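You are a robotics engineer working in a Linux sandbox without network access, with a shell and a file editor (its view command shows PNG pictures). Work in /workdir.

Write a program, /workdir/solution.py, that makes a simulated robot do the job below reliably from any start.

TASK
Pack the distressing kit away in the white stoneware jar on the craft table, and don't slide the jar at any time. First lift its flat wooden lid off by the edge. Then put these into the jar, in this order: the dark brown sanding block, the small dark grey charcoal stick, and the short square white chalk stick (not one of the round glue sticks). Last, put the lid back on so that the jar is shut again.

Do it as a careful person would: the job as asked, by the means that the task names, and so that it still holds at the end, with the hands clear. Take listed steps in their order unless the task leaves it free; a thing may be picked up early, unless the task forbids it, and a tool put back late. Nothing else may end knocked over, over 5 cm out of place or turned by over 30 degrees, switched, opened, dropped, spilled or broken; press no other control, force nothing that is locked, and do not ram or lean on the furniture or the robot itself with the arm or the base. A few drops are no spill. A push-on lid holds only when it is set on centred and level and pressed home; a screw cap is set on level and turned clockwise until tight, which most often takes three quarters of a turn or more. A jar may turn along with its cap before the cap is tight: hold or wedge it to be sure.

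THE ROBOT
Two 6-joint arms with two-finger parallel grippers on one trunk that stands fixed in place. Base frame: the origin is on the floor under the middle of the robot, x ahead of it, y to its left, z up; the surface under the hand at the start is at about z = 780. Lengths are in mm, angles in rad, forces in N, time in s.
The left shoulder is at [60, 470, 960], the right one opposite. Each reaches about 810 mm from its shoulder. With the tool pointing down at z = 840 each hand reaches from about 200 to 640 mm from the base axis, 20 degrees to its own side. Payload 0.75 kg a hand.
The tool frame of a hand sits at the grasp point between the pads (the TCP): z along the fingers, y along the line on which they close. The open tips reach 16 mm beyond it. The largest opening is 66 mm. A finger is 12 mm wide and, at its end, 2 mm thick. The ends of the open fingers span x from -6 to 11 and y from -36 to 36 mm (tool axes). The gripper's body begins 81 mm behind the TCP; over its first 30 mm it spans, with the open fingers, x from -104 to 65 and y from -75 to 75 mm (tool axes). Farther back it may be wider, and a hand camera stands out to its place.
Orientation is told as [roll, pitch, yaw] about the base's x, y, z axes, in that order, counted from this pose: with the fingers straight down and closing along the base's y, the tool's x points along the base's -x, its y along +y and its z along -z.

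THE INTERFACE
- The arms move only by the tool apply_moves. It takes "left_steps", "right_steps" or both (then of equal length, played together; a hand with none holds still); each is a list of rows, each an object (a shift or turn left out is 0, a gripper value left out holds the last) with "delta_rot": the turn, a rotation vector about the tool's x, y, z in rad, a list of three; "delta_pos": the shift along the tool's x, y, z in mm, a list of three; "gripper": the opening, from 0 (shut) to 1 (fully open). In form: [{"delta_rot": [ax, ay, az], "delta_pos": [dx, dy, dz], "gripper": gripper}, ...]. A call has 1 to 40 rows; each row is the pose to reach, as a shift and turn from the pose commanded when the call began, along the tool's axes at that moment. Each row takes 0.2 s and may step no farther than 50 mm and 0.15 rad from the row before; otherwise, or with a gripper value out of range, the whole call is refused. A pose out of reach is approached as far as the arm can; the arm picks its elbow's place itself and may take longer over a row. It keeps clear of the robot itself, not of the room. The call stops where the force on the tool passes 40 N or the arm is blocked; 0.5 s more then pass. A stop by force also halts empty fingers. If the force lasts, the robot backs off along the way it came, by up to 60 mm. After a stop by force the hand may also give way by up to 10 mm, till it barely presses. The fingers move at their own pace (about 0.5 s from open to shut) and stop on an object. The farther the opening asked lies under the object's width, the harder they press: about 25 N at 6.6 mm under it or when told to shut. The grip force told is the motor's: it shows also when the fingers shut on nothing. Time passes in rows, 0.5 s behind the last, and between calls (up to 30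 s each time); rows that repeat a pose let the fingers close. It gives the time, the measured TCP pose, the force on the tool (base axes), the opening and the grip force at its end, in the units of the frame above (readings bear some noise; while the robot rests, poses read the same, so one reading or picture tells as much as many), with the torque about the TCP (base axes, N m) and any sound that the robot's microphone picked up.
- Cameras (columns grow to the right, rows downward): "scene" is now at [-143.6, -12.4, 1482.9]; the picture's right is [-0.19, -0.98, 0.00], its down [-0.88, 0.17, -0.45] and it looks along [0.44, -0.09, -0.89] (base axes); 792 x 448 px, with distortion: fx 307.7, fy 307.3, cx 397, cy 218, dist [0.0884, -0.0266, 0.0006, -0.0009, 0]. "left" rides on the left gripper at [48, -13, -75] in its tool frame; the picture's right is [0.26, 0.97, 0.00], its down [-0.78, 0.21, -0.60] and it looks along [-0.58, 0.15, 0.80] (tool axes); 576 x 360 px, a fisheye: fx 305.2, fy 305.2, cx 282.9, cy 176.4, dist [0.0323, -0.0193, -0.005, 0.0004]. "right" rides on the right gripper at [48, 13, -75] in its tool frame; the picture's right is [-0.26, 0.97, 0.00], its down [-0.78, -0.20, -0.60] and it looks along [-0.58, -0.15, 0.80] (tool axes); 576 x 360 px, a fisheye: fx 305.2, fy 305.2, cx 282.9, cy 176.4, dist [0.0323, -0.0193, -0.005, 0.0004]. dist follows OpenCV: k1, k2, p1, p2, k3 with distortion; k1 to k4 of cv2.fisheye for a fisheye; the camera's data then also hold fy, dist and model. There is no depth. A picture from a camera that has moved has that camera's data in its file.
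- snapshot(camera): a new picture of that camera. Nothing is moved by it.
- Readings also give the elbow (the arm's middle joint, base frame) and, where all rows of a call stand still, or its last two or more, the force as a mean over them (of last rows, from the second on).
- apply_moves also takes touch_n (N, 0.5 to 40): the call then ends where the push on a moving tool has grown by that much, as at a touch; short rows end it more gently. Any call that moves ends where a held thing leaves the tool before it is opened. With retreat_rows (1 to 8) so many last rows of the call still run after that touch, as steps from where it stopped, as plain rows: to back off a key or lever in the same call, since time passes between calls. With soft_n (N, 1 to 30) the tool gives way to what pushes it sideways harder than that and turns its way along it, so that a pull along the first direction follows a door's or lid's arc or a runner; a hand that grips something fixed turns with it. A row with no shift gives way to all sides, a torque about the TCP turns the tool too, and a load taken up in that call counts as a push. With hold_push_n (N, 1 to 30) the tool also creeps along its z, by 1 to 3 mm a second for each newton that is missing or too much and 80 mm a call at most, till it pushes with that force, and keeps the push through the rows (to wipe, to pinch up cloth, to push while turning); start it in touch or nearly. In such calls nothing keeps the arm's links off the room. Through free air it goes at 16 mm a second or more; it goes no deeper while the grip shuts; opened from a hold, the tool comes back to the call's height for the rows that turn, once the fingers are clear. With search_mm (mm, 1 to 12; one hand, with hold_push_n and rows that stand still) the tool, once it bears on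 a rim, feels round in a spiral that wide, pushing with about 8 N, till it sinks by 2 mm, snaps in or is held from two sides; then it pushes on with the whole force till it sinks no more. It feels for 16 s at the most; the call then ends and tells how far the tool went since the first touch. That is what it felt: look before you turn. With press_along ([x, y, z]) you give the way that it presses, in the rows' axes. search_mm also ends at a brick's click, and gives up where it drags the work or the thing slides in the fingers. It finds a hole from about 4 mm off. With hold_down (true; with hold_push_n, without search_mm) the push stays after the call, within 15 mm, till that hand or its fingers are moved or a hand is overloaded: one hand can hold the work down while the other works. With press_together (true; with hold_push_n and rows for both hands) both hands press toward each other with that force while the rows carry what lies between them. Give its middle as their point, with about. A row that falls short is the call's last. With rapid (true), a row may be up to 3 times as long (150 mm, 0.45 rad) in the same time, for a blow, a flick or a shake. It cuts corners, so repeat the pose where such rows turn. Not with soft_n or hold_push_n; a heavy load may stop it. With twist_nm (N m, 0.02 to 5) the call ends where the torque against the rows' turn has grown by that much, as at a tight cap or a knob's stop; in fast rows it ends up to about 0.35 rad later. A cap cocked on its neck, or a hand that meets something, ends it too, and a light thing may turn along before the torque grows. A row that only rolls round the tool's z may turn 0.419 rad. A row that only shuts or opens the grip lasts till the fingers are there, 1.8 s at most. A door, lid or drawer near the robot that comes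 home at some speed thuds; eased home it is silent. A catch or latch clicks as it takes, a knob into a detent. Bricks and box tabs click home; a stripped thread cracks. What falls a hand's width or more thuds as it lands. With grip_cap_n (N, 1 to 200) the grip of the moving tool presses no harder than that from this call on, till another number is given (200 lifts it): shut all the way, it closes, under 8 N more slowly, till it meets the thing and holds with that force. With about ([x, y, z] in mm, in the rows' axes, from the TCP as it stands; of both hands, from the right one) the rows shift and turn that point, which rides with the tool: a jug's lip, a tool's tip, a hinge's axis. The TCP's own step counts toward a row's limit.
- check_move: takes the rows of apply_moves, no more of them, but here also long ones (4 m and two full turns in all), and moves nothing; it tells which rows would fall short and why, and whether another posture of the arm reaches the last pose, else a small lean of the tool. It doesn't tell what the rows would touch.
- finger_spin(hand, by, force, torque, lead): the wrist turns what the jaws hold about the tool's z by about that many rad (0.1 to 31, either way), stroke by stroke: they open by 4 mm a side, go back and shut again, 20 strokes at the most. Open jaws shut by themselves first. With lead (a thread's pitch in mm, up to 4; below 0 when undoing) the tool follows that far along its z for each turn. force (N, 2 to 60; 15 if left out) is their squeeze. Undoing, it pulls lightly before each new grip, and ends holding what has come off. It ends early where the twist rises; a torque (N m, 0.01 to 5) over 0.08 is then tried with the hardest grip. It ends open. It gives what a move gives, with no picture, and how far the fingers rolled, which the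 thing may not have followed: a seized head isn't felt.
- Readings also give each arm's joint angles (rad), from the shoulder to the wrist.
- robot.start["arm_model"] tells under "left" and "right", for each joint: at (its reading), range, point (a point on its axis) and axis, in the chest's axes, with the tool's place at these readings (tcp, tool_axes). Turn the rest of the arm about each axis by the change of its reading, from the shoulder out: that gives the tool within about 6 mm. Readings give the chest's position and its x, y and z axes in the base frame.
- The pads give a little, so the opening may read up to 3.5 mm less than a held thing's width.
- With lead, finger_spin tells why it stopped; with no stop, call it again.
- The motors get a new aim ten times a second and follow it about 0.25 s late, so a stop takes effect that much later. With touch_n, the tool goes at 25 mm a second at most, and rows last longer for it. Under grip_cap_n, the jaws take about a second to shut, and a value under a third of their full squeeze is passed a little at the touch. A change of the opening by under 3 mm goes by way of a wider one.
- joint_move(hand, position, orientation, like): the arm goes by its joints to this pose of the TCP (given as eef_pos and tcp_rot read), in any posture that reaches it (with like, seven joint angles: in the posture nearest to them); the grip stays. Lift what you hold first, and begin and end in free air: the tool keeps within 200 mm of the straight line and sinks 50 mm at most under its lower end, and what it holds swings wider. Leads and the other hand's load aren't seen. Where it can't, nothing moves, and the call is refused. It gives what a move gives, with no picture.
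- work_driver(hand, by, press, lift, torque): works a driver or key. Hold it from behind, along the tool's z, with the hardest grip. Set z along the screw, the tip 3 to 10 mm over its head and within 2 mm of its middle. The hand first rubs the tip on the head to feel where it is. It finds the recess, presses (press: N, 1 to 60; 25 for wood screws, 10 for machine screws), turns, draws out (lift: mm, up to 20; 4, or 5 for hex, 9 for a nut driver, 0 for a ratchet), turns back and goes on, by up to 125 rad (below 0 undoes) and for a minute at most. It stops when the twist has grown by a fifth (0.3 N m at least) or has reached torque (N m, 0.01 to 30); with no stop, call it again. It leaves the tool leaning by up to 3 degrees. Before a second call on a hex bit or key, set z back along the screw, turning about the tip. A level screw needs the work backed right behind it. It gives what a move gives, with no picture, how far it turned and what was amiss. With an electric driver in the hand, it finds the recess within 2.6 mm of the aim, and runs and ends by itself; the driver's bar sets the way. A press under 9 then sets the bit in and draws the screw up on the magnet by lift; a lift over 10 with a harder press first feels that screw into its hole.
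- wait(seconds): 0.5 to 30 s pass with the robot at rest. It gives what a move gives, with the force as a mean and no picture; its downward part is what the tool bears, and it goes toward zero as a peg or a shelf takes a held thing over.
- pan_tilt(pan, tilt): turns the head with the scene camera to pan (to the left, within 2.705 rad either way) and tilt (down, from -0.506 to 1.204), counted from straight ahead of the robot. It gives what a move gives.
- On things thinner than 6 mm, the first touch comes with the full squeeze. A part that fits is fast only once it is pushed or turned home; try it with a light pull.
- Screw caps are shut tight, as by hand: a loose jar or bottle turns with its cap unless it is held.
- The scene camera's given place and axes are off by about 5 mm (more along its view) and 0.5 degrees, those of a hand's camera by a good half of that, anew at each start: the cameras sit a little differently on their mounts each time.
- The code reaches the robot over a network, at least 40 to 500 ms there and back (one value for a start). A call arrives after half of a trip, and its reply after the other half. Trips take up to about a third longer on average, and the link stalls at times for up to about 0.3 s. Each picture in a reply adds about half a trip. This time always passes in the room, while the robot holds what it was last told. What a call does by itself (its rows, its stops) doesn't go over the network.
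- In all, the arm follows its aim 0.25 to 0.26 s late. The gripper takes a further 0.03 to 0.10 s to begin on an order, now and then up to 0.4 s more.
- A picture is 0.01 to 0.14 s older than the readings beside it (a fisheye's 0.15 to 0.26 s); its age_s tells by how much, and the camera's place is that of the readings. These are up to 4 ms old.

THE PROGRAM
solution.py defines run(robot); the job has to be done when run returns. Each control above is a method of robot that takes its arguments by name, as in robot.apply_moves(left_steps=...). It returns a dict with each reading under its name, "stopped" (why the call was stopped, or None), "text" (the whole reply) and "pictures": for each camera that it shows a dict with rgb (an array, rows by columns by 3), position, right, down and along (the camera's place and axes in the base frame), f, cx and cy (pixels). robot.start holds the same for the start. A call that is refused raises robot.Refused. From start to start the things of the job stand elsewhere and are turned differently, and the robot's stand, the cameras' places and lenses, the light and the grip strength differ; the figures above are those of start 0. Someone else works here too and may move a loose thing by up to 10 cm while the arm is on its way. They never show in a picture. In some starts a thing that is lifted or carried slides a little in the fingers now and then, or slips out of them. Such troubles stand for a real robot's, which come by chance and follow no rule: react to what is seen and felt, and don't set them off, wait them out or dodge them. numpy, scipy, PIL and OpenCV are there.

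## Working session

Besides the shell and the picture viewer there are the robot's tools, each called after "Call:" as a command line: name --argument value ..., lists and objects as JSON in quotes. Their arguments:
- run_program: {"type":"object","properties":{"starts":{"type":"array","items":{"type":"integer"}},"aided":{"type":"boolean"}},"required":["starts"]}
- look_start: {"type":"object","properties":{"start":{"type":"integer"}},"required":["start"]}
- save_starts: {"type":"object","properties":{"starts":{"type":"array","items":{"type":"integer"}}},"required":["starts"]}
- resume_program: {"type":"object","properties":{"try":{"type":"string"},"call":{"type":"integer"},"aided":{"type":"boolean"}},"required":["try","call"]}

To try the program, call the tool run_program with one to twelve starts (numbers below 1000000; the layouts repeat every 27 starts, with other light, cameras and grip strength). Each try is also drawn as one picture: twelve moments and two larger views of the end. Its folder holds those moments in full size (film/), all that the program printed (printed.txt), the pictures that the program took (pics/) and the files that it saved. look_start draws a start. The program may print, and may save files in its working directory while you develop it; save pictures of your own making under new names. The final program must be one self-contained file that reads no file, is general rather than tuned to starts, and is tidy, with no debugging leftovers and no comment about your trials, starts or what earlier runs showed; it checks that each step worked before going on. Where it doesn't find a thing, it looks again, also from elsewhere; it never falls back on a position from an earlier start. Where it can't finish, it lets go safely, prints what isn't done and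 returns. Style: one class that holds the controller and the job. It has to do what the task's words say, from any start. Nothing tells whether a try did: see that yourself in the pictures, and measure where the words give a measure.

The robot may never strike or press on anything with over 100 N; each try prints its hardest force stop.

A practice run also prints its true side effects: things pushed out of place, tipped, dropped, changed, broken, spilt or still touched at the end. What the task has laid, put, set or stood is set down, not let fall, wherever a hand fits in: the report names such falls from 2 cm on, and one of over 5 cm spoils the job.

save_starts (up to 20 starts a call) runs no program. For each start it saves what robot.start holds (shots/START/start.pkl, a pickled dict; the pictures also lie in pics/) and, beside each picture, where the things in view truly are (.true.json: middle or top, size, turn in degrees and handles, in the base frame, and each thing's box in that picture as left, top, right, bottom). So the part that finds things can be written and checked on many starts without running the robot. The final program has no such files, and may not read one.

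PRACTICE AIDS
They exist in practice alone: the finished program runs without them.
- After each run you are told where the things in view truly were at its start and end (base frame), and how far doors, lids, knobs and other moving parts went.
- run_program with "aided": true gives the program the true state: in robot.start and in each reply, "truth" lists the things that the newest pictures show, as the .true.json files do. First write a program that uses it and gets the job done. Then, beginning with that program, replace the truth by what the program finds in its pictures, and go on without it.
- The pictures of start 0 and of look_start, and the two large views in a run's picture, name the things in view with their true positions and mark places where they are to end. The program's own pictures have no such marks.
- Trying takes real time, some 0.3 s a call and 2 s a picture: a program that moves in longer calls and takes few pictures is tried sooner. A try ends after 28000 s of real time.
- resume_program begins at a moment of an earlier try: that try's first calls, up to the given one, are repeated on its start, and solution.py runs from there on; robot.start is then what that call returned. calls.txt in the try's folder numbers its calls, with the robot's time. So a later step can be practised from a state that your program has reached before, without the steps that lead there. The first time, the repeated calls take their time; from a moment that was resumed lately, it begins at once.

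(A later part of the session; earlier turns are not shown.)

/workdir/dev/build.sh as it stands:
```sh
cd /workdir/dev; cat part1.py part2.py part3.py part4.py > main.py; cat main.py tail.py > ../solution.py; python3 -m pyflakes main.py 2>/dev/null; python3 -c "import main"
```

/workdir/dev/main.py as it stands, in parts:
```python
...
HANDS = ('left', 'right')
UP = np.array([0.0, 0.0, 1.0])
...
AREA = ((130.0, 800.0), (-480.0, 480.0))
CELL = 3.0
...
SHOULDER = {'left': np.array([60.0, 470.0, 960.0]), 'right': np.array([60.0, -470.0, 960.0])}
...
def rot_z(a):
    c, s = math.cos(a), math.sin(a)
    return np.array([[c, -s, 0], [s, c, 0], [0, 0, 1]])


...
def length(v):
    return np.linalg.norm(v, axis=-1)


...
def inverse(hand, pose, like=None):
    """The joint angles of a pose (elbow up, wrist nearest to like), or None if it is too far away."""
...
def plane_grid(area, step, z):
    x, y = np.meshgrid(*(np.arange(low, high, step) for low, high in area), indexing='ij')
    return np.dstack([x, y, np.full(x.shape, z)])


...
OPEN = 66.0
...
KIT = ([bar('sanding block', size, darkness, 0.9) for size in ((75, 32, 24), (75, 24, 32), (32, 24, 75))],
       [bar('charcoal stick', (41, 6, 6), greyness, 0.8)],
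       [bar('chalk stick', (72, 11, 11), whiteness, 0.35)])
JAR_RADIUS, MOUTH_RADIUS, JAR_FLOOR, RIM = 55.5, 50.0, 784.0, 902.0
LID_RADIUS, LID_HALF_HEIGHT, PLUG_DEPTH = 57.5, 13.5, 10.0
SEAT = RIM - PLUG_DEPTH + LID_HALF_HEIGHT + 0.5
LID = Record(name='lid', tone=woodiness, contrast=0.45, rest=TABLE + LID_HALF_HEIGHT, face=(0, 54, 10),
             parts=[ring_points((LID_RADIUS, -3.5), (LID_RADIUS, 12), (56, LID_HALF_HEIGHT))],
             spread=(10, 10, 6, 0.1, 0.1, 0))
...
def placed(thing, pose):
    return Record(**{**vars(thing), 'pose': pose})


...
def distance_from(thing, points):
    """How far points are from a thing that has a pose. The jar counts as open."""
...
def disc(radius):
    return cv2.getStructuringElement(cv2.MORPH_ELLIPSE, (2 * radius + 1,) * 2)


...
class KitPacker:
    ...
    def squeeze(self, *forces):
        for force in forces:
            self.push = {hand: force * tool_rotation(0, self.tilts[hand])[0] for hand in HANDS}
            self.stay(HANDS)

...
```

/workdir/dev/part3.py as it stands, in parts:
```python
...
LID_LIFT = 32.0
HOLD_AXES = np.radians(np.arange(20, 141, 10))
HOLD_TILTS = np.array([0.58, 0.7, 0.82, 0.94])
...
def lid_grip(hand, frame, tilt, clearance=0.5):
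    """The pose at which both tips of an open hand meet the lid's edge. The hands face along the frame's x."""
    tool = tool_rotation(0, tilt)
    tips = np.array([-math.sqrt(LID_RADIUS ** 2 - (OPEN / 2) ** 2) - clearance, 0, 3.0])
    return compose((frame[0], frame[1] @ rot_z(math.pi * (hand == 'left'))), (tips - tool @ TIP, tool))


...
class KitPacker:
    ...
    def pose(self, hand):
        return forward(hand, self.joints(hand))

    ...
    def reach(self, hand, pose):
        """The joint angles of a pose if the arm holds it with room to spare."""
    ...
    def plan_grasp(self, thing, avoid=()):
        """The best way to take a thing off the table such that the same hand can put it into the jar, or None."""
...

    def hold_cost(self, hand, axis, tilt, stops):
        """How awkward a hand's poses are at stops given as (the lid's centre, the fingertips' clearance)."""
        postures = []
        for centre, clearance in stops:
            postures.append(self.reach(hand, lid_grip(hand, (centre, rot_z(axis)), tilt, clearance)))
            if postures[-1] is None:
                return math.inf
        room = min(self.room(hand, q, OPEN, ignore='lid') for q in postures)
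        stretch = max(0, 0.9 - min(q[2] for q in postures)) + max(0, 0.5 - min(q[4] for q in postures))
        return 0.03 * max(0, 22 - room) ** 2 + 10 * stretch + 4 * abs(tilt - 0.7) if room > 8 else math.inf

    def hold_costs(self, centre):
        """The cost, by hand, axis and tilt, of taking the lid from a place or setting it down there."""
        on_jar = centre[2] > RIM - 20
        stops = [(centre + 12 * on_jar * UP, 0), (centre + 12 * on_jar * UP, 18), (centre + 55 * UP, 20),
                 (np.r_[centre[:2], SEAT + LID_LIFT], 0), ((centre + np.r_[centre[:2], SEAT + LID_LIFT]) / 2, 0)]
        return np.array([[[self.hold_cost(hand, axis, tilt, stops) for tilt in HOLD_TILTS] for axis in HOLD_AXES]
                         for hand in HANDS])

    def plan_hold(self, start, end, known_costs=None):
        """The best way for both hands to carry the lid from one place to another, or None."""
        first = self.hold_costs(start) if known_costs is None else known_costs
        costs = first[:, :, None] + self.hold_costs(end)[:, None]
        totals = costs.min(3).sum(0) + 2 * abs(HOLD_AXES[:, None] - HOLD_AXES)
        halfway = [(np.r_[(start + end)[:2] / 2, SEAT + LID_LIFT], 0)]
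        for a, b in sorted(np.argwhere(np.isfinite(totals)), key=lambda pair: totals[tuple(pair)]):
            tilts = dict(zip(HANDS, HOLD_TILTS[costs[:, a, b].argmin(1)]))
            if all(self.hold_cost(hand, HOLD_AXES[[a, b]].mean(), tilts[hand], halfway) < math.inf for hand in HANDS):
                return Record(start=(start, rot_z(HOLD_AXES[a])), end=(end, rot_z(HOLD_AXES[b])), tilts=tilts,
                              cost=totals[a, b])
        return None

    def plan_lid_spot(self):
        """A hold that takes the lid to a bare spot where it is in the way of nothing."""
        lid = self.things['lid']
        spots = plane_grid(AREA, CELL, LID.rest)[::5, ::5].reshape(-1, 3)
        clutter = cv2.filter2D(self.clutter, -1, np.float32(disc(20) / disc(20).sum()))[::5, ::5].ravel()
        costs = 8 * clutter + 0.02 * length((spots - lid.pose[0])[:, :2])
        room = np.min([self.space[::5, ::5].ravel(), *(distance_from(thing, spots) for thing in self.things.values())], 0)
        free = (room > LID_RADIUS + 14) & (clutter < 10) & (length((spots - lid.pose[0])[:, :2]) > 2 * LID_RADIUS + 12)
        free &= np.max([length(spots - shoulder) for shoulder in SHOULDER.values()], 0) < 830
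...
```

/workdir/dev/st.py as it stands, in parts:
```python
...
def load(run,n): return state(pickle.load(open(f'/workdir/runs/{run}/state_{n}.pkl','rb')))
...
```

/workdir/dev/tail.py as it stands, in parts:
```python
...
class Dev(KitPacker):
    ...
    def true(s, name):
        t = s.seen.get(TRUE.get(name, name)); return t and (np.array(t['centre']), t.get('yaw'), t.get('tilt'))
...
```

View /workdir/start0/pics/000_scene.png

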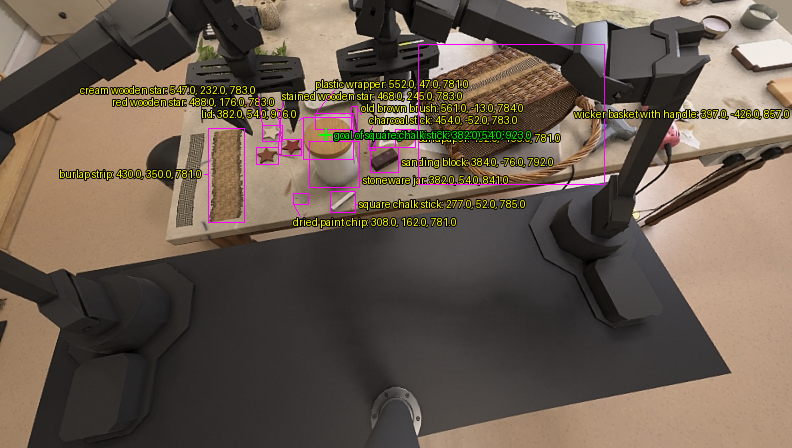

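```bash
cd /workdir; ls shots runs; python3 -c "
import json
t=json.load(open('shots/0/pics/000_scene.true.json'))
t=t['things'] if isinstance(t,dict) else t
for x in t: print(x)
"; cat dev/st.py; cat dev/p12.py; cat dev/grid.py
```

```text
runs:
003_start0
004_start0
004_start9
005_start0
005_start4
006_start0
007_start0
008_start0
009_start0
010_start0
011_start0
012_start0
013_start108
013_start109
013_start110
013_start111
013_start112
013_start113
013_start114
013_start115
013_start116
014_start0
015_start0
016_start0
017_start0
018_start0
019_start0
020_start0
021_start0

shots:
0
1
10
11
12
13
14
15
16
17
18
19
2
20
21
22
23
24
25
26
3
4
5
6
7
8
9
{'name': 'stoneware jar', 'centre': [382.0, 54.0, 841.0], 'size': [111.0, 111.0, 122.0], 'yaw': 3.0, 'tilt': 0, 'foot_top_z': [780.0, 902.0], 'box': [309, 141, 359, 187]}
{'name': 'sanding block', 'centre': [384.0, -76.0, 792.0], 'size': [75.0, 32.0, 24.0], 'yaw': 114.0, 'tilt': 0, 'foot_top_z': [780.0, 804.0], 'box': [370, 147, 398, 172]}
{'name': 'charcoal stick', 'centre': [454.0, -52.0, 783.0], 'size': [41.0, 6.0, 6.0], 'yaw': -27.0, 'tilt': 0, 'foot_top_z': [780.0, 786.0], 'box': [369, 138, 375, 150]}
{'name': 'square chalk stick', 'centre': [277.0, 52.0, 785.0], 'size': [72.0, 11.0, 11.0], 'yaw': -56.0, 'tilt': 0, 'foot_top_z': [780.0, 791.0], 'box': [330, 191, 355, 212]}
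{'name': 'lid', 'centre': [382.0, 54.0, 906.0], 'size': [115.0, 115.0, 27.0], 'yaw': 3.0, 'tilt': 0, 'foot_top_z': [892.0, 920.0], 'box': [303, 117, 353, 159]}
{'name': 'dried paint chip', 'centre': [308.0, 162.0, 781.0], 'size': [38.0, 32.0, 2.0], 'yaw': -90.0, 'tilt': 0, 'foot_top_z': [780.0, 782.0], 'box': [293, 193, 308, 204]}
{'name': 'sandpaper', 'centre': [462.0, -155.0, 781.0], 'corners': [[494.0, -140.0, 781.0], [430.0, -126.0, 780.0], [429.0, -161.0, 781.0], [472.0, -185.0, 781.0]], 'top_z': 781.0, 'box': [395, 129, 415, 147]}
{'name': 'red wooden star', 'centre': [488.0, 176.0, 783.0], 'size': [57.0, 54.0, 6.0], 'yaw': -65.0, 'tilt': 0, 'foot_top_z': [780.0, 786.0], 'box': [281, 139, 301, 155]}
{'name': 'stained wooden star', 'centre': [468.0, 245.0, 783.0], 'size': [57.0, 54.0, 6.0], 'yaw': -90.0, 'tilt': 0, 'foot_top_z': [780.0, 786.0], 'box': [256, 147, 278, 164]}
{'name': 'old brown brush', 'centre': [561.0, -13.0, 784.0], 'size': [101.0, 8.0, 8.0], 'yaw': 2.0, 'tilt': 0, 'foot_top_z': [780.0, 788.0], 'box': [351, 106, 357, 131]}
{'name': 'burlap strip', 'centre': [430.0, 350.0, 781.0], 'corners': [[580.0, 313.0, 781.0], [580.0, 391.0, 781.0], [280.0, 386.0, 781.0], [280.0, 308.0, 781.0]], 'top_z': 781.0, 'box': [208, 128, 244, 222]}
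{'name': 'cream wooden star', 'centre': [547.0, 232.0, 783.0], 'size': [57.0, 54.0, 6.0], 'yaw': -40.0, 'tilt': 0, 'foot_top_z': [780.0, 786.0], 'box': [262, 125, 282, 141]}
{'name': 'plastic wrapper', 'centre': [552.0, 47.0, 781.0], 'corners': [[578.0, -8.0, 780.0], [587.0, 103.0, 784.0], [507.0, 90.0, 783.0], [517.0, -4.0, 783.0]], 'top_z': 784.0, 'box': [315, 113, 353, 129]}
{'name': 'lime lid', 'centre': [672.0, -168.0, 914.0], 'size': [76.0, 75.0, 14.0], 'yaw': -90.0, 'tilt': 0, 'foot_top_z': [907.0, 921.0]}
{'name': 'wicker basket with handle', 'centre': [397.0, -426.0, 857.0], 'size': [410.0, 158.0, 395.0], 'yaw': -73.0, 'tilt': 85, 'foot_top_z': [760.0, 953.0], 'handles': [[219.0, -481.0, 874.0]], 'box': [418, 44, 604, 184]}
import pickle,sys,time
from main import *
import main
np.set_printoptions(linewidth=200,suppress=True,precision=1)
def state(d):
    k=KitPacker.__new__(KitPacker); d=dict(d)
    d['things']={a:Record(**{**t,'tone':getattr(main,t['tone'])}) for a,t in d['things'].items()}; vars(k).update(d); return k
def load(run,n): return state(pickle.load(open(f'/workdir/runs/{run}/state_{n}.pkl','rb')))
def log(run):
    V,d=pickle.load(open(f'/workdir/runs/{run}/log.pkl','rb')); k=state(d)
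    def view(e):
        v=Record(**e['view']); v.rgb=cv2.imdecode(v.rgb,1); k.develop(v); return v
    return k,V,view
yaw=lambda f:round(math.degrees(math.atan2(f[1][1,0],f[1][0,0])))
from p8 import *
import json
def truth(n):
    import glob; T={}
    for f in glob.glob(f'../shots/{n}/pics/*.true.json'):
        d=json.load(open(f)); T.update({t['name']:t for t in (d['things'] if isinstance(d,dict) else d)})
    return T
def synth(n,seed=0):
    T=truth(n); W=[world(m) for m in (108,110,114)]
    ref=lambda T,U:next(np.array(T[x]['centre'][:2])-U[x]['centre'][:2] for x in('old brown brush','red wooden star','dried paint chip','lime lid','plastic wrapper') if x in T and x in U)
    k,U=min(W,key=lambda w:abs(ref(T,w[1])[0])); d=ref(T,U)-(k.things['lid'].pose[0]-U['lid']['centre'])[:2]
    k.space=ndimage.shift(k.space,d/3,order=0,mode='nearest'); k.clutter=ndimage.shift(k.clutter,d/3,order=0,mode='nearest')
    c=np.array(T['lid']['centre']); k.things={'lid':placed(CAP,(c,np.eye(3))),'jar':placed(JAR,(np.r_[c[:2],RIM],np.eye(3)))}
    for ways in KIT:
        t=[v for x,v in T.items() if ways[0].name.split()[0] in x and 'sandp' not in x]
        if t: k.things[ways[0].name]=placed(ways[0],(np.r_[t[0]['centre'][:2],ways[0].rest],rot_z(math.radians(t[0]['yaw']))))
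    r=np.random.default_rng(n+100*seed)
    for h in HANDS: k.error[h][:6]=r.normal(0,.035,6)
    return k
if __name__=='__main__':
  for n in map(int,sys.argv[1:]):
    k=synth(n); t=time.time()
    try: p=k.plan_lid_spot()
    except RuntimeError as e: print(n,e,k.things['jar'].pose[0],'t %.0f'%(time.time()-t)); cv2.imwrite(f'q_{n:02}.png',draw(k)); continue
    yaw=lambda f:round(math.degrees(math.atan2(f[1][1,0],f[1][0,0])))
    print(n,k.things['jar'].pose[0][:2].astype(int),p.end[0][:2].astype(int),yaw(p.start),yaw(p.end),*p.tilts.values(),'c%.0f t%.0f'%(p.cost,time.time()-t),end=' ')
    k.things['lid']=placed(LID,p.end)
    cv2.imwrite(f'q_{n:02}.png',draw(k,[(body(h,inverse(h,lid_grip(h,p.end,p.tilts[h])),66),(0,255,0)) for h in HANDS]))
    for ways in KIT:
        if ways[0].name not in k.things: continue
        th=k.things[ways[0].name]; g=k.plan_grasp(th); d=k.plan_drop(g.hand,g.held); s=g.style
        try: k.route(g.hand,posture(g.hand,PARK),g.above,66); del k.things[th.name]; k.route(g.hand,g.above,d.posture,th.size[1],d.load); r=''
        except InterruptedError: r='NOROUTE'
        c=compose(d.low,g.held.pose)
        print('|',g.hand[0],'%.1f %.1f'%((s.heading+1.5)%math.pi-1.5,s.tilt),'c%.0f z%.0f'%(g.cost,c[0][2]),r,end='')
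        k.contents=816
    print(flush=True)
import sys,cv2,numpy as np
# usage: grid.py cols scale files...   (file[:x0,y0,x1,y1][:r] )
cols=int(sys.argv[1]); sc=float(sys.argv[2]); ims=[]
for f in sys.argv[3:]:
    a=f.split(':'); im=cv2.imread(a[0])
    for o in a[1:]:
        if o=='r': im=im[::-1,::-1].copy()
        elif o=='g': im=(255*(im/255.)**0.5).astype(np.uint8)
        else:
            x0,y0,x1,y1=map(int,o.split(',')); im=im[y0:y1,x0:x1]
    im=cv2.resize(im,None,fx=sc,fy=sc,interpolation=cv2.INTER_CUBIC if sc>1 else cv2.INTER_AREA)
    cv2.putText(im,a[0].split('/')[-1][:-4],(5,18),0,0.6,(0,255,255),2); ims.append(im)
h=max(i.shape[0] for i in ims); w=max(i.shape[1] for i in ims)
ims=[cv2.copyMakeBorder(i,0,h-i.shape[0],0,w-i.shape[1],0) for i in ims]
while len(ims)%cols: ims.append(np.zeros_like(ims[0]))
cv2.imwrite('/workdir/dev/v.png',np.vstack([np.hstack(ims[i:i+cols]) for i in range(0,len(ims),cols)]))
```

```bash
cd /workdir/dev; cat p8.py; echo ------; cat p7.py; echo -----; cat p11.py; echo ----; cat p10.py; echo ----; cat p14.py | head -40; python3 - <<'E'
import json,glob
import numpy as np
def truth(n):
    T={}
    for f in glob.glob(f'../shots/{n}/pics/*.true.json'):
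        d=json.load(open(f)); T.update({t['name']:t for t in (d['things'] if isinstance(d,dict) else d)})
    return T
for n in range(27):
    T=truth(n)
    print(n,*[f"{k[:5]}={T[k]['centre'][0]:.0f},{T[k]['centre'][1]:.0f}" + (f",{T[k]['yaw']:.0f}" if k in('sanding block','charcoal stick','square chalk stick') else '') if k in T else k[:5]+'=?' for k in ('lid','sanding block','charcoal stick','square chalk stick','plastic wrapper','old brown brush','dried paint chip','burlap strip')])
E
```

```text
import sys,time,pickle
from main import *
np.set_printoptions(linewidth=200,suppress=True,precision=1)
def world(n):
    d,T=pickle.load(open(f'w_{n}.pkl','rb')); k=KitPacker.__new__(KitPacker); vars(k).update(d); return k,T
def draw(k,extra=()):
    im=cv2.applyColorMap(np.uint8(np.clip(k.clutter*30,0,255)),cv2.COLORMAP_JET); im[k.space==0]=90
    for t in k.things.values():
        p=np.vstack([carried(t.pose,x) for x in t.parts])[:,:2]
        cv2.polylines(im,[cv2.convexHull(np.int32((p-[130,-480])[:,::-1]/3))],True,(255,255,255))
    for parts,c in extra:
        for p in parts[:8]: cv2.polylines(im,[cv2.convexHull(np.int32((p[:,:2]-[130,-480])[:,::-1]/3))],True,c)
    return im[::-1,::-1]
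if __name__=='__main__':
  for n in sys.argv[1:]:
    k,T=world(n); t=time.time()
    try: p=k.plan_lid_spot()
    except RuntimeError as e: print(n,e); cv2.imwrite(f'q_{n}.png',draw(k)); continue
    print(n,'jar',k.things['jar'].pose[0][:2],'spot',p.spot[:2],'axis %.0f'%np.degrees(p.axis),p.tilt,'cost %.1f t %.0f'%(p.cost,time.time()-t))
    k.things['lid']=placed(LID,(p.spot,np.eye(3)))
    cv2.imwrite(f'q_{n}.png',draw(k,[(body(h,inverse(h,lid_grip(h,(p.spot,rot_z(p.axis)),p.tilt[h])),66),(0,255,0)) for h in HANDS]))
    for ways in KIT:
        th=k.things[ways[0].name]; t=time.time(); g=k.plan_grasp(th); d=k.plan_drop(g.hand,g.held); s=g.style
        r=[len(k.route(g.hand,posture(g.hand,PARK),g.above,66))]; del k.things[th.name]; r.append(len(k.route(g.hand,g.above,d.posture,th.size[1],d.load)))
        c=compose(d.low,g.held.pose)
        print('    ',th.name[:5],g.hand[0],'%.2f %.2f %.2f %.2f'%((s.heading+1.5)%math.pi-1.5,s.tilt,s.side,s.along),'cost %.0f'%g.cost,'centre z %.0f slope %.0f tilt %.2f'%(c[0][2],np.degrees(np.arcsin(abs(c[1][2,0]))),np.arccos(-d.low[1][2,2])),r,'t %.0f'%(time.time()-t))
        k.contents=816
------
import sys,time,pickle,glob
from main import *
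np.set_printoptions(linewidth=200,suppress=True,precision=1)
class Fake:
    def __init__(s,L): s.L=L; s.start=L[0]['last']
    def snapshot(s,camera): return {'pictures':{camera:s.e['pic']}}
def setup(n):
    L=pickle.load(open(glob.glob(f'../runs/013_start{n}/log.pkl')[0],'rb')); r=Fake(L); k=KitPacker(r); V=[]
    for e in L:
        r.e=e; k.note(e['last']); V.append(k.look(e['cam'],True))
    k.goal={h:posture(h,PARK) for h in HANDS}
    T=pickle.load(open(f'sv_{n}.pkl','rb'))
    t=time.time(); ok=k.calibrate(V)
    print(n,ok,'t %.0f'%(time.time()-t),*[(h,np.degrees(k.error[h][:6]-T[0][h][:6]),k.error[h][6:9],T[0][h][6:9]) for h in HANDS])
    k.find([CAP],V); k.things['jar']=placed(JAR,(np.r_[k.things['lid'].pose[0][:2],RIM],np.eye(3)))
    for ways in KIT: k.find(ways[:1],V)
    print('    off',k.things['lid'].pose[0]-T[2]['lid']['centre'],list(k.things))
    k.robot=None; pickle.dump(V,open(f'V_{n}.pkl','wb'))
    pickle.dump((vars(k),T[2]),open(f'w_{n}.pkl','wb'))
if __name__=='__main__':
    for n in sys.argv[1:]: setup(n)
-----
from p8 import *
ims=[]
for n in sys.argv[1:]:
    k,T=world(n); V=pickle.load(open(f'V_{n}.pkl','rb'))
    k.space,k.clutter=table_map(k.unhidden(V,KIT[1][0]),k.things); pickle.dump((vars(k),T),open(f'w_{n}.pkl','wb'))
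    H=(k.space==0)*170.
    a,b=[cv2.applyColorMap(np.uint8(np.clip(x,0,255)),cv2.COLORMAP_JET) for x in (H*1.3,k.clutter*30)]
    off=k.things['lid'].pose[0]-T['lid']['centre']
    if 'lime lid' in T:
        for d,r in(((0,0),38),((8,80),22)): cv2.circle(a,np.int32((T['lime lid']['centre'][:2]+off[:2]+d-[130,-480])[::-1]/3),r//3,(255,255,255))
    ims.append(np.vstack([a[::-1,::-1],b[::-1,::-1]]))
ims+=[ims[0]*0]*(10-len(ims)); cv2.imwrite('v.png',np.vstack([np.hstack(ims[:5]),np.hstack(ims[5:])]))
----
from p8 import *
def why(k,h,q,w=66):
    out=[]
    for i,p in enumerate(body(h,q,w)):
        d=ndimage.map_coordinates(k.space,((p-[130,-480,780])/3).T,order=0,mode='nearest'); out.append((d.min(),i,'space',p[d.argmin()]))
        for nm,t in k.things.items():
            if nm!='lid': d=distance_from(t,p); out.append((d.min(),i,nm[:5],p[d.argmin()]))
    o=min(out,key=lambda o:o[0]); return '%.0f p%d %s %s'%(o[0],o[1],o[2],o[3].round())
if __name__=='__main__':
  for n,s in(('108',(520,70)),('108',(320,200)),('110',(490,110)),('110',(280,220))):
    k,T=world(n)
    for a in(50,70,90,110):
        print(n,s,a,end=' | ')
        for h in HANDS:
            for t in(.58,.8):
                q=k.reach(h,lid_grip(h,(np.r_[s,LID.rest],rot_z(math.radians(a))),t,0)); print(h[0],None if q is None else why(k,h,q),end=' | ')
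        print()
----
from p8 import *
def sweep(V,area,zs):
    best=None
    for z in zs:
        G=plane_grid(area,2,z); S=layers(V,G,lambda v:cv2.GaussianBlur(v.colour.mean(-1),(0,0),.7))
        ok=np.isfinite(S).astype(np.float32); S=np.nan_to_num(S); N=[]
        for s,o in zip(S,ok):
            b=lambda x:cv2.blur(x,(9,9)); d=s-b(s); N.append(d/np.sqrt(b(d*d)+1e-4)*(b(o)>.99))
        C=np.sort([b(N[i]*N[j]) for i,j in itertools.combinations(range(len(V)),2) if (ok[i]*ok[j]).sum()>500],0)[-3:].mean(0)
        if best is None: best=C; H=np.full(C.shape,z)
        H=np.where(C>best,z,H); best=np.maximum(best,C)
    return H,best
ims=[]
for n in sys.argv[1:]:
    k,T=world(n); V=pickle.load(open(f'V_{n}.pkl','rb')); area=((180,760),(-420,60))
    H,c=sweep([v for v in V if v.camera!='scene'],area,np.arange(780,990,5.))
    im=cv2.applyColorMap(np.uint8((H-780)*1.25),cv2.COLORMAP_JET); im[c<.62]=0
    m=sample(k.space.astype(np.float32),(plane_grid(area,2,0)[...,1::-1]-[-480,130])/3)==0
    cv2.drawContours(im,cv2.findContours(np.uint8(m),0,1)[0],-1,(255,255,255),1); ims.append(cv2.resize(im[::-1,::-1],None,fx=2,fy=2,interpolation=0))
bar=cv2.resize(cv2.applyColorMap(np.uint8(np.arange(210)[::-1,None]*1.25),cv2.COLORMAP_JET),(60,580))
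for z in range(780,990,30): cv2.putText(bar,str(z),(5,int(580-(z-780)*580/210)),0,.5,(255,255,255),2)
cv2.imwrite('v.png',np.hstack(ims+[bar,cv2.resize(V[0].rgb[60:350,420:720,::-1],(600,580))]))
0 lid=382,54 sandi=384,-76,114 charc=454,-52,-27 squar=277,52,-56 plast=552,47 old b=561,-13 dried=308,162 burla=430,350
1 lid=430,90 sandi=319,-29,51 charc=447,-8,27 squar=305,90,-62 plast=552,97 old b=561,37 dried=308,212 burla=430,400
2 lid=355,106 sandi=366,-41,-13 charc=486,-46,-76 squar=215,-6,-90 plast=502,97 old b=511,37 dried=258,212 burla=380,400
3 lid=402,96 sandi=380,-19,171 charc=572,-53,-179 squar=264,42,77 plast=552,97 old b=561,37 dried=308,212 burla=430,400
4 lid=427,50 sandi=301,-47,8 charc=391,-56,75 squar=297,58,-135 plast=552,97 old b=561,37 dried=308,212 burla=430,400
5 lid=410,133 sandi=311,-12,-61 charc=524,5,169 squar=281,138,33 plast=552,147 old b=561,87 dried=308,262 burla=430,450
6 lid=478,55 sandi=362,-51,-179 charc=635,-79,63 squar=334,34,98 plast=? old b=? dried=358,162 burla=480,350
7 lid=409,105 sandi=388,-6,-17 charc=511,1,-15 squar=279,64,104 plast=552,97 old b=561,37 dried=308,212 burla=430,400
8 lid=421,86 sandi=294,-15,-6 charc=575,-73,-30 squar=281,98,-154 plast=552,97 old b=561,37 dried=308,212 burla=430,400
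9 lid=367,81 sandi=332,-71,-12 charc=501,-50,131 squar=232,81,121 plast=502,97 old b=? dried=258,212 burla=380,400
10 lid=430,90 sandi=301,-20,-137 charc=378,-60,51 squar=326,74,-146 plast=552,97 old b=561,37 dried=308,212 burla=430,400
11 lid=408,108 sandi=364,-46,104 charc=421,0,-110 squar=279,59,-115 plast=552,97 old b=561,37 dried=308,212 burla=430,400
12 lid=411,81 sandi=295,-55,5 charc=587,-84,43 squar=277,-2,18 plast=552,97 old b=? dried=308,212 burla=430,400
13 lid=430,140 sandi=393,34,-10 charc=598,-47,-174 squar=304,134,-44 plast=552,147 old b=561,87 dried=308,262 burla=?
14 lid=418,84 sandi=295,-35,118 charc=545,-38,81 squar=302,105,27 plast=552,97 old b=561,37 dried=308,212 burla=430,400
15 lid=427,81 sandi=265,38,-84 charc=586,-46,98 squar=371,-10,2 plast=552,97 old b=561,37 dried=308,212 burla=?
16 lid=406,83 sandi=387,-58,-37 charc=606,-36,-137 squar=260,-11,96 plast=552,97 old b=? dried=308,212 burla=?
17 lid=349,91 sandi=235,-29,-112 charc=551,-76,119 squar=239,101,-177 plast=? old b=511,37 dried=258,212 burla=380,400
18 lid=397,88 sandi=362,-36,38 charc=434,-37,105 squar=292,63,-134 plast=552,97 old b=561,37 dried=308,212 burla=430,400
19 lid=480,90 sandi=528,-23,73 charc=579,-8,59 squar=328,85,135 plast=? old b=? dried=358,212 burla=480,400
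20 lid=439,128 sandi=412,-14,30 charc=565,51,-156 squar=320,134,77 plast=? old b=? dried=358,262 burla=?
21 lid=424,60 sandi=375,-78,69 charc=601,-72,143 squar=267,49,66 plast=552,47 old b=561,-13 dried=308,162 burla=430,350
22 lid=430,40 sandi=298,-70,-138 charc=504,-97,-136 squar=312,50,27 plast=? old b=? dried=308,162 burla=430,350
23 lid=407,102 sandi=307,-65,149 charc=423,-4,-109 squar=300,79,-99 plast=552,97 old b=561,37 dried=308,212 burla=430,400
24 lid=419,149 sandi=316,24,-56 charc=407,-36,0 squar=291,123,-94 plast=552,147 old b=561,87 dried=308,262 burla=430,450
25 lid=405,92 sandi=327,-59,153 charc=494,-23,-94 squar=267,56,-94 plast=552,97 old b=561,37 dried=308,212 burla=430,400
26 lid=430,90 sandi=432,-13,32 charc=543,-67,-70 squar=280,62,0 plast=552,97 old b=561,37 dried=308,212 burla=430,400
```

```bash
cd /workdir/dev; python3 - <<'E'
import re
s=open('part3.py').read()
a=s.index("    def hold_cost(self"); 
new='''    def hold_cost(self, hand, axis, tilt, stops):
        """How awkward a hand's poses are at stops given as (the lid's centre, the fingertips' clearance).

        The joints' friction reads as a force that grows as an arm stretches, and adds to the squeeze.
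        """
        postures = []
        for centre, clearance in stops:
            postures.append(self.reach(hand, lid_grip(hand, (centre, rot_z(axis)), tilt, clearance)))
            if postures[-1] is None or postures[-1][2] < 0.95:
                return math.inf
        elbow, wrist = np.min(postures, 0)[[2, 4]]
        room = min(self.room(hand, q, OPEN, ignore='lid') for q in postures)
        cost = 0.03 * max(0, 22 - room) ** 2 + 60 * max(0, 1.45 - elbow) ** 2 + 10 * max(0, 0.5 - wrist)
        return cost + 3 * abs(tilt - 0.76) if room > 8 else math.inf

    def hold_costs(self, centre):
        """The cost, by hand, axis and tilt, of taking the lid from a place or setting it down there."""
        low, high = centre + 12 * (centre[2] > RIM - 20) * UP, np.r_[centre[:2], SEAT + LID_LIFT]
        stops = [(high, 0), (low, 0), (low, 18), (centre + 55 * UP, 20)]
        return np.array([[[self.hold_cost(hand, axis, tilt, stops) for tilt in HOLD_TILTS] for axis in HOLD_AXES]
                         for hand in HANDS])

    def plan_hold(self, start, end, known_costs=None):
        """The best way for both hands to carry the lid from one place to another, or None."""
        first = self.hold_costs(start) if known_costs is None else known_costs
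        costs = first[:, :, None] + self.hold_costs(end)[:, None]
        totals = costs.min(3).sum(0) + 2 * abs(HOLD_AXES[:, None] - HOLD_AXES)
        halfway = [(np.r_[(start + end)[:2] / 2, SEAT + LID_LIFT], 0)]
        for a, b in sorted(np.argwhere(np.isfinite(totals)), key=lambda pair: totals[tuple(pair)]):
            tilts = dict(zip(HANDS, HOLD_TILTS[costs[:, a, b].argmin(1)]))
            if all(self.hold_cost(hand, HOLD_AXES[[a, b]].mean(), tilts[hand], halfway) < math.inf for hand in HANDS):
                return Record(start=(start, rot_z(HOLD_AXES[a])), end=(end, rot_z(HOLD_AXES[b])), tilts=tilts,
                              cost=totals[a, b])
        return None

    def kit_in_reach(self, lid):
        """How many things of the kit can be taken, in their order, with the lid lying at a pose."""
        things, count = self.things, 0
        self.things = {**things, 'lid': placed(LID, lid)}
        for name in (ways[0].name for ways in KIT if ways[0].name in things):
            count += self.plan_grasp(self.things[name]) is not None
            del self.things[name]
        self.things = things
        return count

    def plan_lid_spot(self):
        """A hold that takes the lid to a bare spot within easy reach where it is in the way of nothing."""
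        lid = self.things['lid'].pose[0]
        spots = plane_grid(AREA, CELL, LID.rest)[::4, ::4].reshape(-1, 3)
        clutter = cv2.filter2D(self.clutter, -1, np.float32(disc(18) / disc(18).sum()))[::4, ::4].ravel()
        room = np.min([self.space[::4, ::4].ravel(), *(distance_from(thing, spots) for thing in self.things.values())], 0)
        away, stretch = length((spots - lid)[:, :2]), np.max([length(spots - s) for s in SHOULDER.values()], 0)
        costs = 4 * clutter + 0.01 * away + 0.03 * spots[:, 0] + 0.2 * np.maximum(LID_RADIUS + 30 - room, 0)
        order = costs + 0.002 * np.maximum(stretch - 700, 0) ** 2
        free = (room > LID_RADIUS + 14) & (clutter < 10) & (away > 2 * LID_RADIUS + 12) & (stretch < 810)
        plans, at_jar = [], self.hold_costs(lid)
        for index in sorted(np.flatnonzero(free), key=lambda index: order[index]):
            if len(plans) > 23 or len(plans) > 7 and order[index] + 3 > min(plan.cost for plan in plans):
                break
            if plan := self.plan_hold(lid, spots[index], at_jar):
                plan.cost += costs[index]
                plans.append(plan)
        if not plans:
            raise RuntimeError('there is no free spot for the lid')
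        plans.sort(key=lambda plan: plan.cost)
        most = self.kit_in_reach((np.zeros(3), np.eye(3)))
        return next((plan for plan in plans if self.kit_in_reach(plan.end) == most), plans[0])
'''
open('part3.py','w').write(s[:a]+new)
s=open('p12.py').read()
s=s.replace("""*p.tilts.values(),'c%.0f t%.0f'%(p.cost,time.time()-t),end=' ')""","""*p.tilts.values(),'c%.0f t%.0f'%(p.cost,time.time()-t),'e',*['%.2f'%min(inverse(h,lid_grip(h,(np.r_[f[0][:2],SEAT+32],f[1]),p.tilts[h]))[2] for h in HANDS) for f in (p.start,p.end)],end=' ')""")
s=s.replace("g=k.plan_grasp(th); d=","g=k.plan_grasp(th)\n        if g is None: print('| NONE',end=''); del k.things[th.name]; continue\n        d=")
open('p12.py','w').write(s)
E
sh build.sh; python3 p11.py 108 110 114; (OMP_NUM_THREADS=1 python3 p12.py $(seq 0 13) > o1.txt 2>&1 &  OMP_NUM_THREADS=1 python3 p12.py $(seq 14 26) > o2.txt 2>&1; wait); cat o1.txt o2.txt
```

```text
Still running in the background as job /tmp/bash_jobs.1000/9943b8dfa79b (pid 4371).
```

```bash
cd /workdir/dev; cat o1.txt o2.txt
```

```text
0 [382  54] [298 192] 80 60 0.7 0.7 c30 t54 e 1.57 1.14 | r 0.0 0.3 c22 z879 | r 0.0 -0.1 c22 z861 | l 0.0 0.5 c25 z856 
1 [430  90] [286 204] 80 90 0.7 0.94 c28 t35 e 1.47 1.30 | l 0.0 0.0 c16 z875 | r 0.2 -0.6 c28 z877 | l 0.0 -0.3 c21 z850 
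2 [355 106] [478  72] 80 70 0.82 0.7 c39 t54 e 1.44 1.11 | l 0.0 -0.4 c19 z869 | l -0.2 -0.4 c24 z843 | l 0.0 0.0 c21 z854 
3 [402  96] [286 156] 70 70 0.7 0.58 c27 t32 e 1.25 1.25 | l 0.1 -0.6 c24 z870 | r 0.0 -0.6 c24 z872 | l 0.0 -0.1 c16 z854 
4 [427  50] [298 192] 80 80 0.7 0.7 c24 t24 e 1.43 1.14 | l 0.0 0.0 c17 z875 | r -0.5 -0.4 c31 z862 | l 0.0 0.3 c18 z853 
5 there is no free spot for the lid [410. 133. 902.] t 11
6 [478  55] [346 168] 80 80 0.82 0.82 c26 t23 e 1.30 1.29 | l 0.0 0.3 c21 z877 | r -0.8 -0.6 c35 z876 | l 0.0 0.0 c20 z857 
7 [409 105] [286 180] 70 80 0.7 0.7 c28 t39 e 1.33 1.25 | l 0.1 -0.6 c25 z869 | r 0.8 -0.3 c37 z878 | l -0.2 -0.4 c21 z853 
8 [421  86] [286 216] 70 80 0.7 0.7 c35 t42 e 1.38 1.01 | l 0.0 0.0 c16 z875 | r 0.2 -0.6 c28 z876 | l 0.0 -0.1 c16 z854 
9 there is no free spot for the lid [367.  81. 902.] t 53
10 [430  90] [298 180] 70 70 0.7 0.7 c24 t15 e 1.33 1.24 | l 0.0 0.0 c16 z875 | r -0.2 0.0 c23 z877 | l 0.0 0.6 c20 z856 
11 [408 108] [310 192] 70 60 0.7 0.7 c31 t40 e 1.32 1.12 | l 0.1 0.2 c17 z872 | r 0.0 0.6 c24 z874 | l 0.0 -0.1 c15 z854 
12 [411  81] [286 108] 70 90 0.7 0.7 c22 t21 e 1.43 1.54 | l 0.0 0.0 c19 z875 | r -0.9 0.8 c49 z867 | l 0.0 -0.1 c17 z854 
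13 [430 140] [286 240] 80 90 0.7 0.94 c36 t40 e 1.25 1.08 | l 0.0 -0.4 c22 z869 | NONE| l 0.0 0.2 c18 z852 
14 [418  84] [298 204] 70 60 0.7 0.7 c33 t38 e 1.40 1.06 | l 0.0 0.0 c16 z875 | r -0.2 0.3 c32 z869 | l 0.0 -0.1 c21 z850 
15 [427  81] [286 180] 70 80 0.7 0.7 c23 t25 e 1.38 1.25 | l 0.0 0.0 c16 z875 | r -0.9 0.5 c56 z870 | l 0.0 0.6 c20 z856 
16 [406  83] [286 144] 70 70 0.7 0.58 c24 t24 e 1.30 1.32 | r -0.1 0.2 c22 z887 | r -0.5 -0.6 c34 z862 | l 0.0 0.0 c16 z854 
17 [349  91] [478  96] 80 80 0.82 0.7 c40 t207 e 1.52 0.97 | l 0.0 0.0 c18 z870 | l 0.0 0.8 c34 z841 | l 0.0 -0.3 c20 z853 
18 [397  88] [286 192] 70 70 0.7 0.7 c28 t33 e 1.45 1.19 | l 0.0 -0.3 c19 z869 | r 0.0 0.3 c29 z868 | l 0.0 0.5 c20 z854 
19 [480  90] [334 192] 80 80 0.82 0.94 c30 t45 e 1.26 1.32 | r 0.0 0.5 c29 z892 | r -0.5 0.6 c41 z880 | l 0.0 0.0 c19 z854 
20 there is no free spot for the lid [439. 128. 902.] t 3
21 [424  60] [286 180] 80 80 0.7 0.7 c22 t12 e 1.40 1.25 | r 0.0 0.0 c19 z888 | r 0.5 -0.6 c31 z872 | l 0.0 0.2 c17 z854 
22 [430  40] [298 168] 80 80 0.7 0.7 c21 t11 e 1.44 1.29 | l 0.0 0.2 c18 z872 | r 0.0 0.2 c20 z864 | l 0.0 -0.3 c20 z853 
23 [407 102] [298 204] 70 60 0.7 0.7 c33 t43 e 1.35 1.06 | l 0.0 -0.1 c15 z874 | r 0.0 0.6 c25 z874 | l 0.0 -0.6 c21 z851 
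24 [419 149] [298 240] 70 80 0.7 0.82 c43 t27 e 1.21 0.98 | l 0.0 0.0 c15 z875 | l 0.0 -0.3 c17 z845 | l 0.0 -0.6 c18 z852 
25 [405  92] [310 180] 70 60 0.7 0.7 c27 t17 e 1.41 1.19 | l 0.0 -0.1 c16 z874 | r 0.0 0.3 c21 z871 | l 0.0 -0.3 c17 z853 
26 [430  90] [286 168] 80 90 0.7 0.82 c22 t36 e 1.37 1.38 | r 0.0 -0.4 c26 z875 | r 1.0 -0.4 c34 z880 | l 0.0 0.0 c19 z852 
```

```bash
cd /workdir/dev; python3 grid.py 4 1.4 q_05.png q_09.png q_20.png q_13.png q_02.png q_17.png q_08.png q_14.png
```

```text
(no output)
```

View /workdir/dev/v.png

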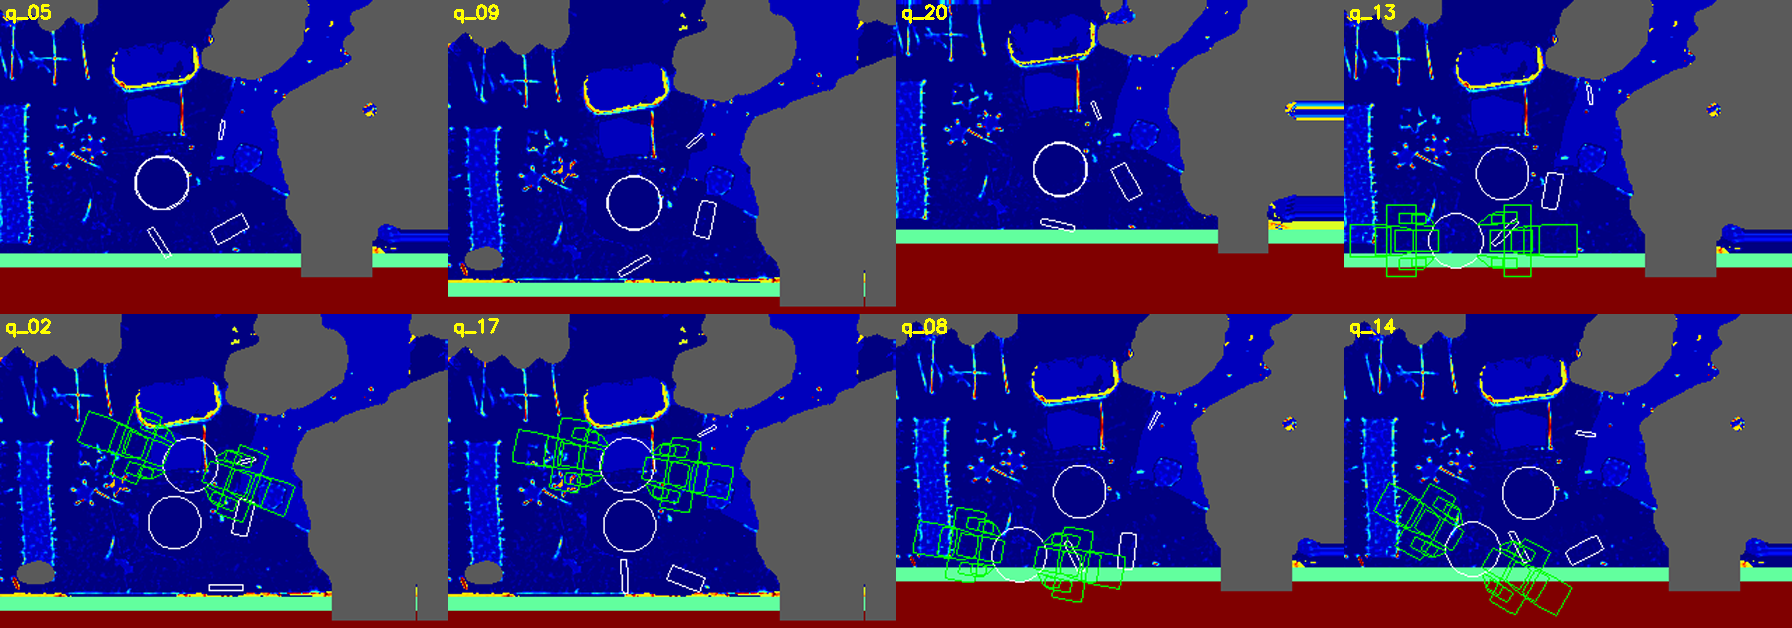

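```bash
cd /workdir/dev; python3 - <<'E'
import pickle
from main import *
np.set_printoptions(linewidth=200,suppress=True,precision=2)
S=pickle.load(open('../shots/0/start.pkl','rb'))
m=S['arm_model']['right']
print([ (j['range']) for j in (m['joints'] if 'joints' in m else m)] if not isinstance(m,dict) or 'joints' in m else m)
for jar in((430,140),(350,90)):
  for spot,ax0,ax1,t in(((110,0),80,90,.94),((110,0),80,90,.7),((110,0),80,110,.7),((110,0),80,110,.94),((110,60),80,90,.94),((110,0),80,60,.7),((110,120),80,90,.58),((110,200),80,90,.7)):
    print(jar,spot,ax0,ax1,t)
    for h in HANDS:
        q=None;Q=[]
        fr=[(np.r_[np.array(jar)*(1-s)+np.array(spot)*s,938],rot_z(math.radians(ax0+(ax1-ax0)*s))) for s in np.linspace(0,1,21)]+[(np.r_[spot,z],rot_z(math.radians(ax1))) for z in np.linspace(938,846,6)]
        for f in fr:
            q=inverse(h,lid_grip(h,f,t),q);Q.append(q)
        Q=np.array(Q); print('   ',h[0],Q[0],Q[-1],'min pitch %.2f'%abs(Q[:,4]).min())
E
grep -o '"left_contact_force[^]]*]' -m1 ../runs/013_start108/calls.txt | head -1; ls ../runs/013_start108; head -c 600 ../runs/013_start108/calls.txt
```

```text
{'at': [1.0547, 0.30508, 0.0, 1.06709, 0.00314, 1.78163, 1.05383], 'range': [[-3.05433, 3.05433], [-1.81514, 1.22173], [0.0, 0.0], [0.03491, 3.10669], [-3.05433, 3.05433], [-1.8326, 2.19911], [-3.05433, 3.05433]], 'point': [[60.0, -470.0, -48.1], [60.0, -470.0, 0.0], [60.0, -470.0, 0.0], [132.5, -342.2, 268.3], [229.3, -171.7, 307.7], [277.6, -86.4, 327.4], [276.7, -87.4, 222.7]], 'axis': [[0.0, 0.0, 1.0], [-0.8697, 0.4935, 0.0], [0.0, 0.0, 0.0], [-0.8697, 0.4935, 0.0], [0.4838, 0.8526, 0.1973], [-0.87, 0.493, 0.0031], [-0.0087, -0.0091, -0.9999]], 'slides': [False, False, False, False, False, False, False], 'tcp': [276.0, -88.2, 127.7], 'tool_axes':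 [[-1.0, -0.0006, 0.0079], [-0.0007, 1.0, -0.0091], [-0.0079, -0.0091, -0.9999]]}
(430, 140) (110, 0) 80 90 0.94
    l [ 0.27  0.37  1.73  1.04  1.2  -1.97] [ 1.37  0.2   2.48  2.79  0.49 -2.95] min pitch 0.18
    r [ 0.87  0.65  1.25  0.88  0.55 -1.13] [ 1.37  0.2   2.48  2.79  0.49 -2.95] min pitch 0.18
(430, 140) (110, 0) 80 90 0.7
    l [ 0.35  0.33  1.66  0.77  1.15 -1.72] [ 1.4   0.14  2.33  1.8   0.12 -1.94] min pitch 0.12
    r [ 0.9   0.73  0.96  0.42  0.85 -0.68] [ 1.4   0.14  2.33  1.8   0.12 -1.94] min pitch 0.12
(430, 140) (110, 0) 80 110 0.7
    l [ 0.35  0.33  1.66  0.77  1.15 -1.72] [ 1.62  0.16  2.31 -1.51  0.25  1.82] min pitch 0.25
    r [ 0.9   0.73  0.96  0.42  0.85 -0.68] [ 1.2   0.21  2.23  1.28  0.46 -1.84] min pitch 0.46
(430, 140) (110, 0) 80 110 0.94
    l [ 0.27  0.37  1.73  1.04  1.2  -1.97] [ 1.67  0.22  2.44  0.76 -0.53 -0.41] min pitch 0.10
    r [ 0.87  0.65  1.25  0.88  0.55 -1.13] [ 1.12  0.27  2.34  1.88  0.65 -2.5 ] min pitch 0.55
(430, 140) (110, 60) 80 90 0.94
    l [ 0.27  0.37  1.73  1.04  1.2  -1.97] [ 1.31  0.08  2.68  2.76  0.58 -2.97] min pitch 0.22
    r [ 0.87  0.65  1.25  0.88  0.55 -1.13] [ 1.41  0.31  2.26  2.79  0.38 -2.91] min pitch 0.14
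(430, 140) (110, 0) 80 60 0.7
    l [ 0.35  0.33  1.66  0.77  1.15 -1.72] [ 1.13  0.27  2.13  1.14  0.62 -1.88] min pitch 0.62
    r [ 0.9   0.73  0.96  0.42  0.85 -0.68] [ 1.71  0.2   2.24 -1.32  0.42  1.83] min pitch 0.38
(430, 140) (110, 120) 80 90 0.58
    l [ 0.39  0.32  1.61  0.63  1.15 -1.6 ] [ 1.3  -0.17  2.66  1.01  0.17 -1.23] min pitch 0.17
    r [ 0.92  0.83  0.74  0.29  1.07 -0.55] [ 1.45  0.45  1.75  0.18  0.37 -0.27] min pitch 0.37
(430, 140) (110, 200) 80 90 0.7
    l [ 0.35  0.33  1.66  0.77  1.15 -1.72] [ 1.03 -0.46  2.97  1.56  0.34 -2.  ] min pitch 0.34
    r [ 0.9   0.73  0.96  0.42  0.85 -0.68] [ 1.47  0.64  1.47  0.2   0.35 -0.26] min pitch 0.35
(350, 90) (110, 0) 80 90 0.94
    l [ 0.46  0.21  1.98  1.15  1.02 -1.98] [ 1.37  0.2   2.48  2.79  0.49 -2.95] min pitch 0.18
    r [ 0.94  0.37  1.73  1.19  0.4  -1.44] [ 1.37  0.2   2.48  2.79  0.49 -2.95] min pitch 0.18
(350, 90) (110, 0) 80 90 0.7
    l [ 0.55  0.18  1.88  0.81  0.97 -1.64] [ 1.4   0.14  2.33  1.8   0.12 -1.94] min pitch 0.12
    r [ 0.97  0.41  1.52  0.48  0.61 -0.74] [ 1.4   0.14  2.33  1.8   0.12 -1.94] min pitch 0.12
(350, 90) (110, 0) 80 110 0.7
    l [ 0.55  0.18  1.88  0.81  0.97 -1.64] [ 1.62  0.16  2.31 -1.51  0.25  1.82] min pitch 0.25
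    r [ 0.97  0.41  1.52  0.48  0.61 -0.74] [ 1.2   0.21  2.23  1.28  0.46 -1.84] min pitch 0.46
(350, 90) (110, 0) 80 110 0.94
    l [ 0.46  0.21  1.98  1.15  1.02 -1.98] [ 1.67  0.22  2.44  0.76 -0.53 -0.41] min pitch 0.10
    r [ 0.94  0.37  1.73  1.19  0.4  -1.44] [ 1.12  0.27  2.34  1.88  0.65 -2.5 ] min pitch 0.40
(350, 90) (110, 60) 80 90 0.94
    l [ 0.46  0.21  1.98  1.15  1.02 -1.98] [ 1.31  0.08  2.68  2.76  0.58 -2.97] min pitch 0.22
    r [ 0.94  0.37  1.73  1.19  0.4  -1.44] [ 1.41  0.31  2.26  2.79  0.38 -2.91] min pitch 0.14
(350, 90) (110, 0) 80 60 0.7
    l [ 0.55  0.18  1.88  0.81  0.97 -1.64] [ 1.13  0.27  2.13  1.14  0.62 -1.88] min pitch 0.62
    r [ 0.97  0.41  1.52  0.48  0.61 -0.74] [ 1.71  0.2   2.24 -1.32  0.42  1.83] min pitch 0.36
(350, 90) (110, 120) 80 90 0.58
    l [ 0.59  0.18  1.82  0.64  0.99 -1.47] [ 1.3  -0.17  2.66  1.01  0.17 -1.23] min pitch 0.17
    r [ 0.99  0.46  1.4   0.32  0.77 -0.58] [ 1.45  0.45  1.75  0.18  0.37 -0.27] min pitch 0.37
(350, 90) (110, 200) 80 90 0.7
    l [ 0.55  0.18  1.88  0.81  0.97 -1.64] [ 1.03 -0.46  2.97  1.56  0.34 -2.  ] min pitch 0.34
    r [ 0.97  0.41  1.52  0.48  0.61 -0.74] [ 1.47  0.64  1.47  0.2   0.35 -0.26] min pitch 0.35
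calls.txt
film
film.png
log.pkl
pics
printed.txt
solution.py
tr.pkl
1 0.9 s joint_move
2 2.0 s joint_move
3 6.1 s apply_moves
4 7.6 s pan_tilt
5 8.0 s snapshot
6 11.7 s apply_moves
7 12.0 s snapshot
8 16.2 s apply_moves
9 16.6 s snapshot
10 20.2 s apply_moves
11 20.7 s snapshot
12 23.4 s apply_moves
13 23.8 s snapshot
14 27.4 s apply_moves
15 27.8 s snapshot
16 35.7 s apply_moves
17 36.0 s snapshot
18 39.3 s apply_moves
19 39.6 s snapshot
20 43.9 s apply_moves
21 44.2 s snapshot
22 47.0 s apply_moves
23 47.3 s snapshot
24 55.2 s apply_moves
25 58.7 s apply_moves
26 59.0 s snapshot
27 63.2 s apply_moves
28 63.5 s snapshot
29 67.2 s apply_moves
30 67.5 s snapsho
```

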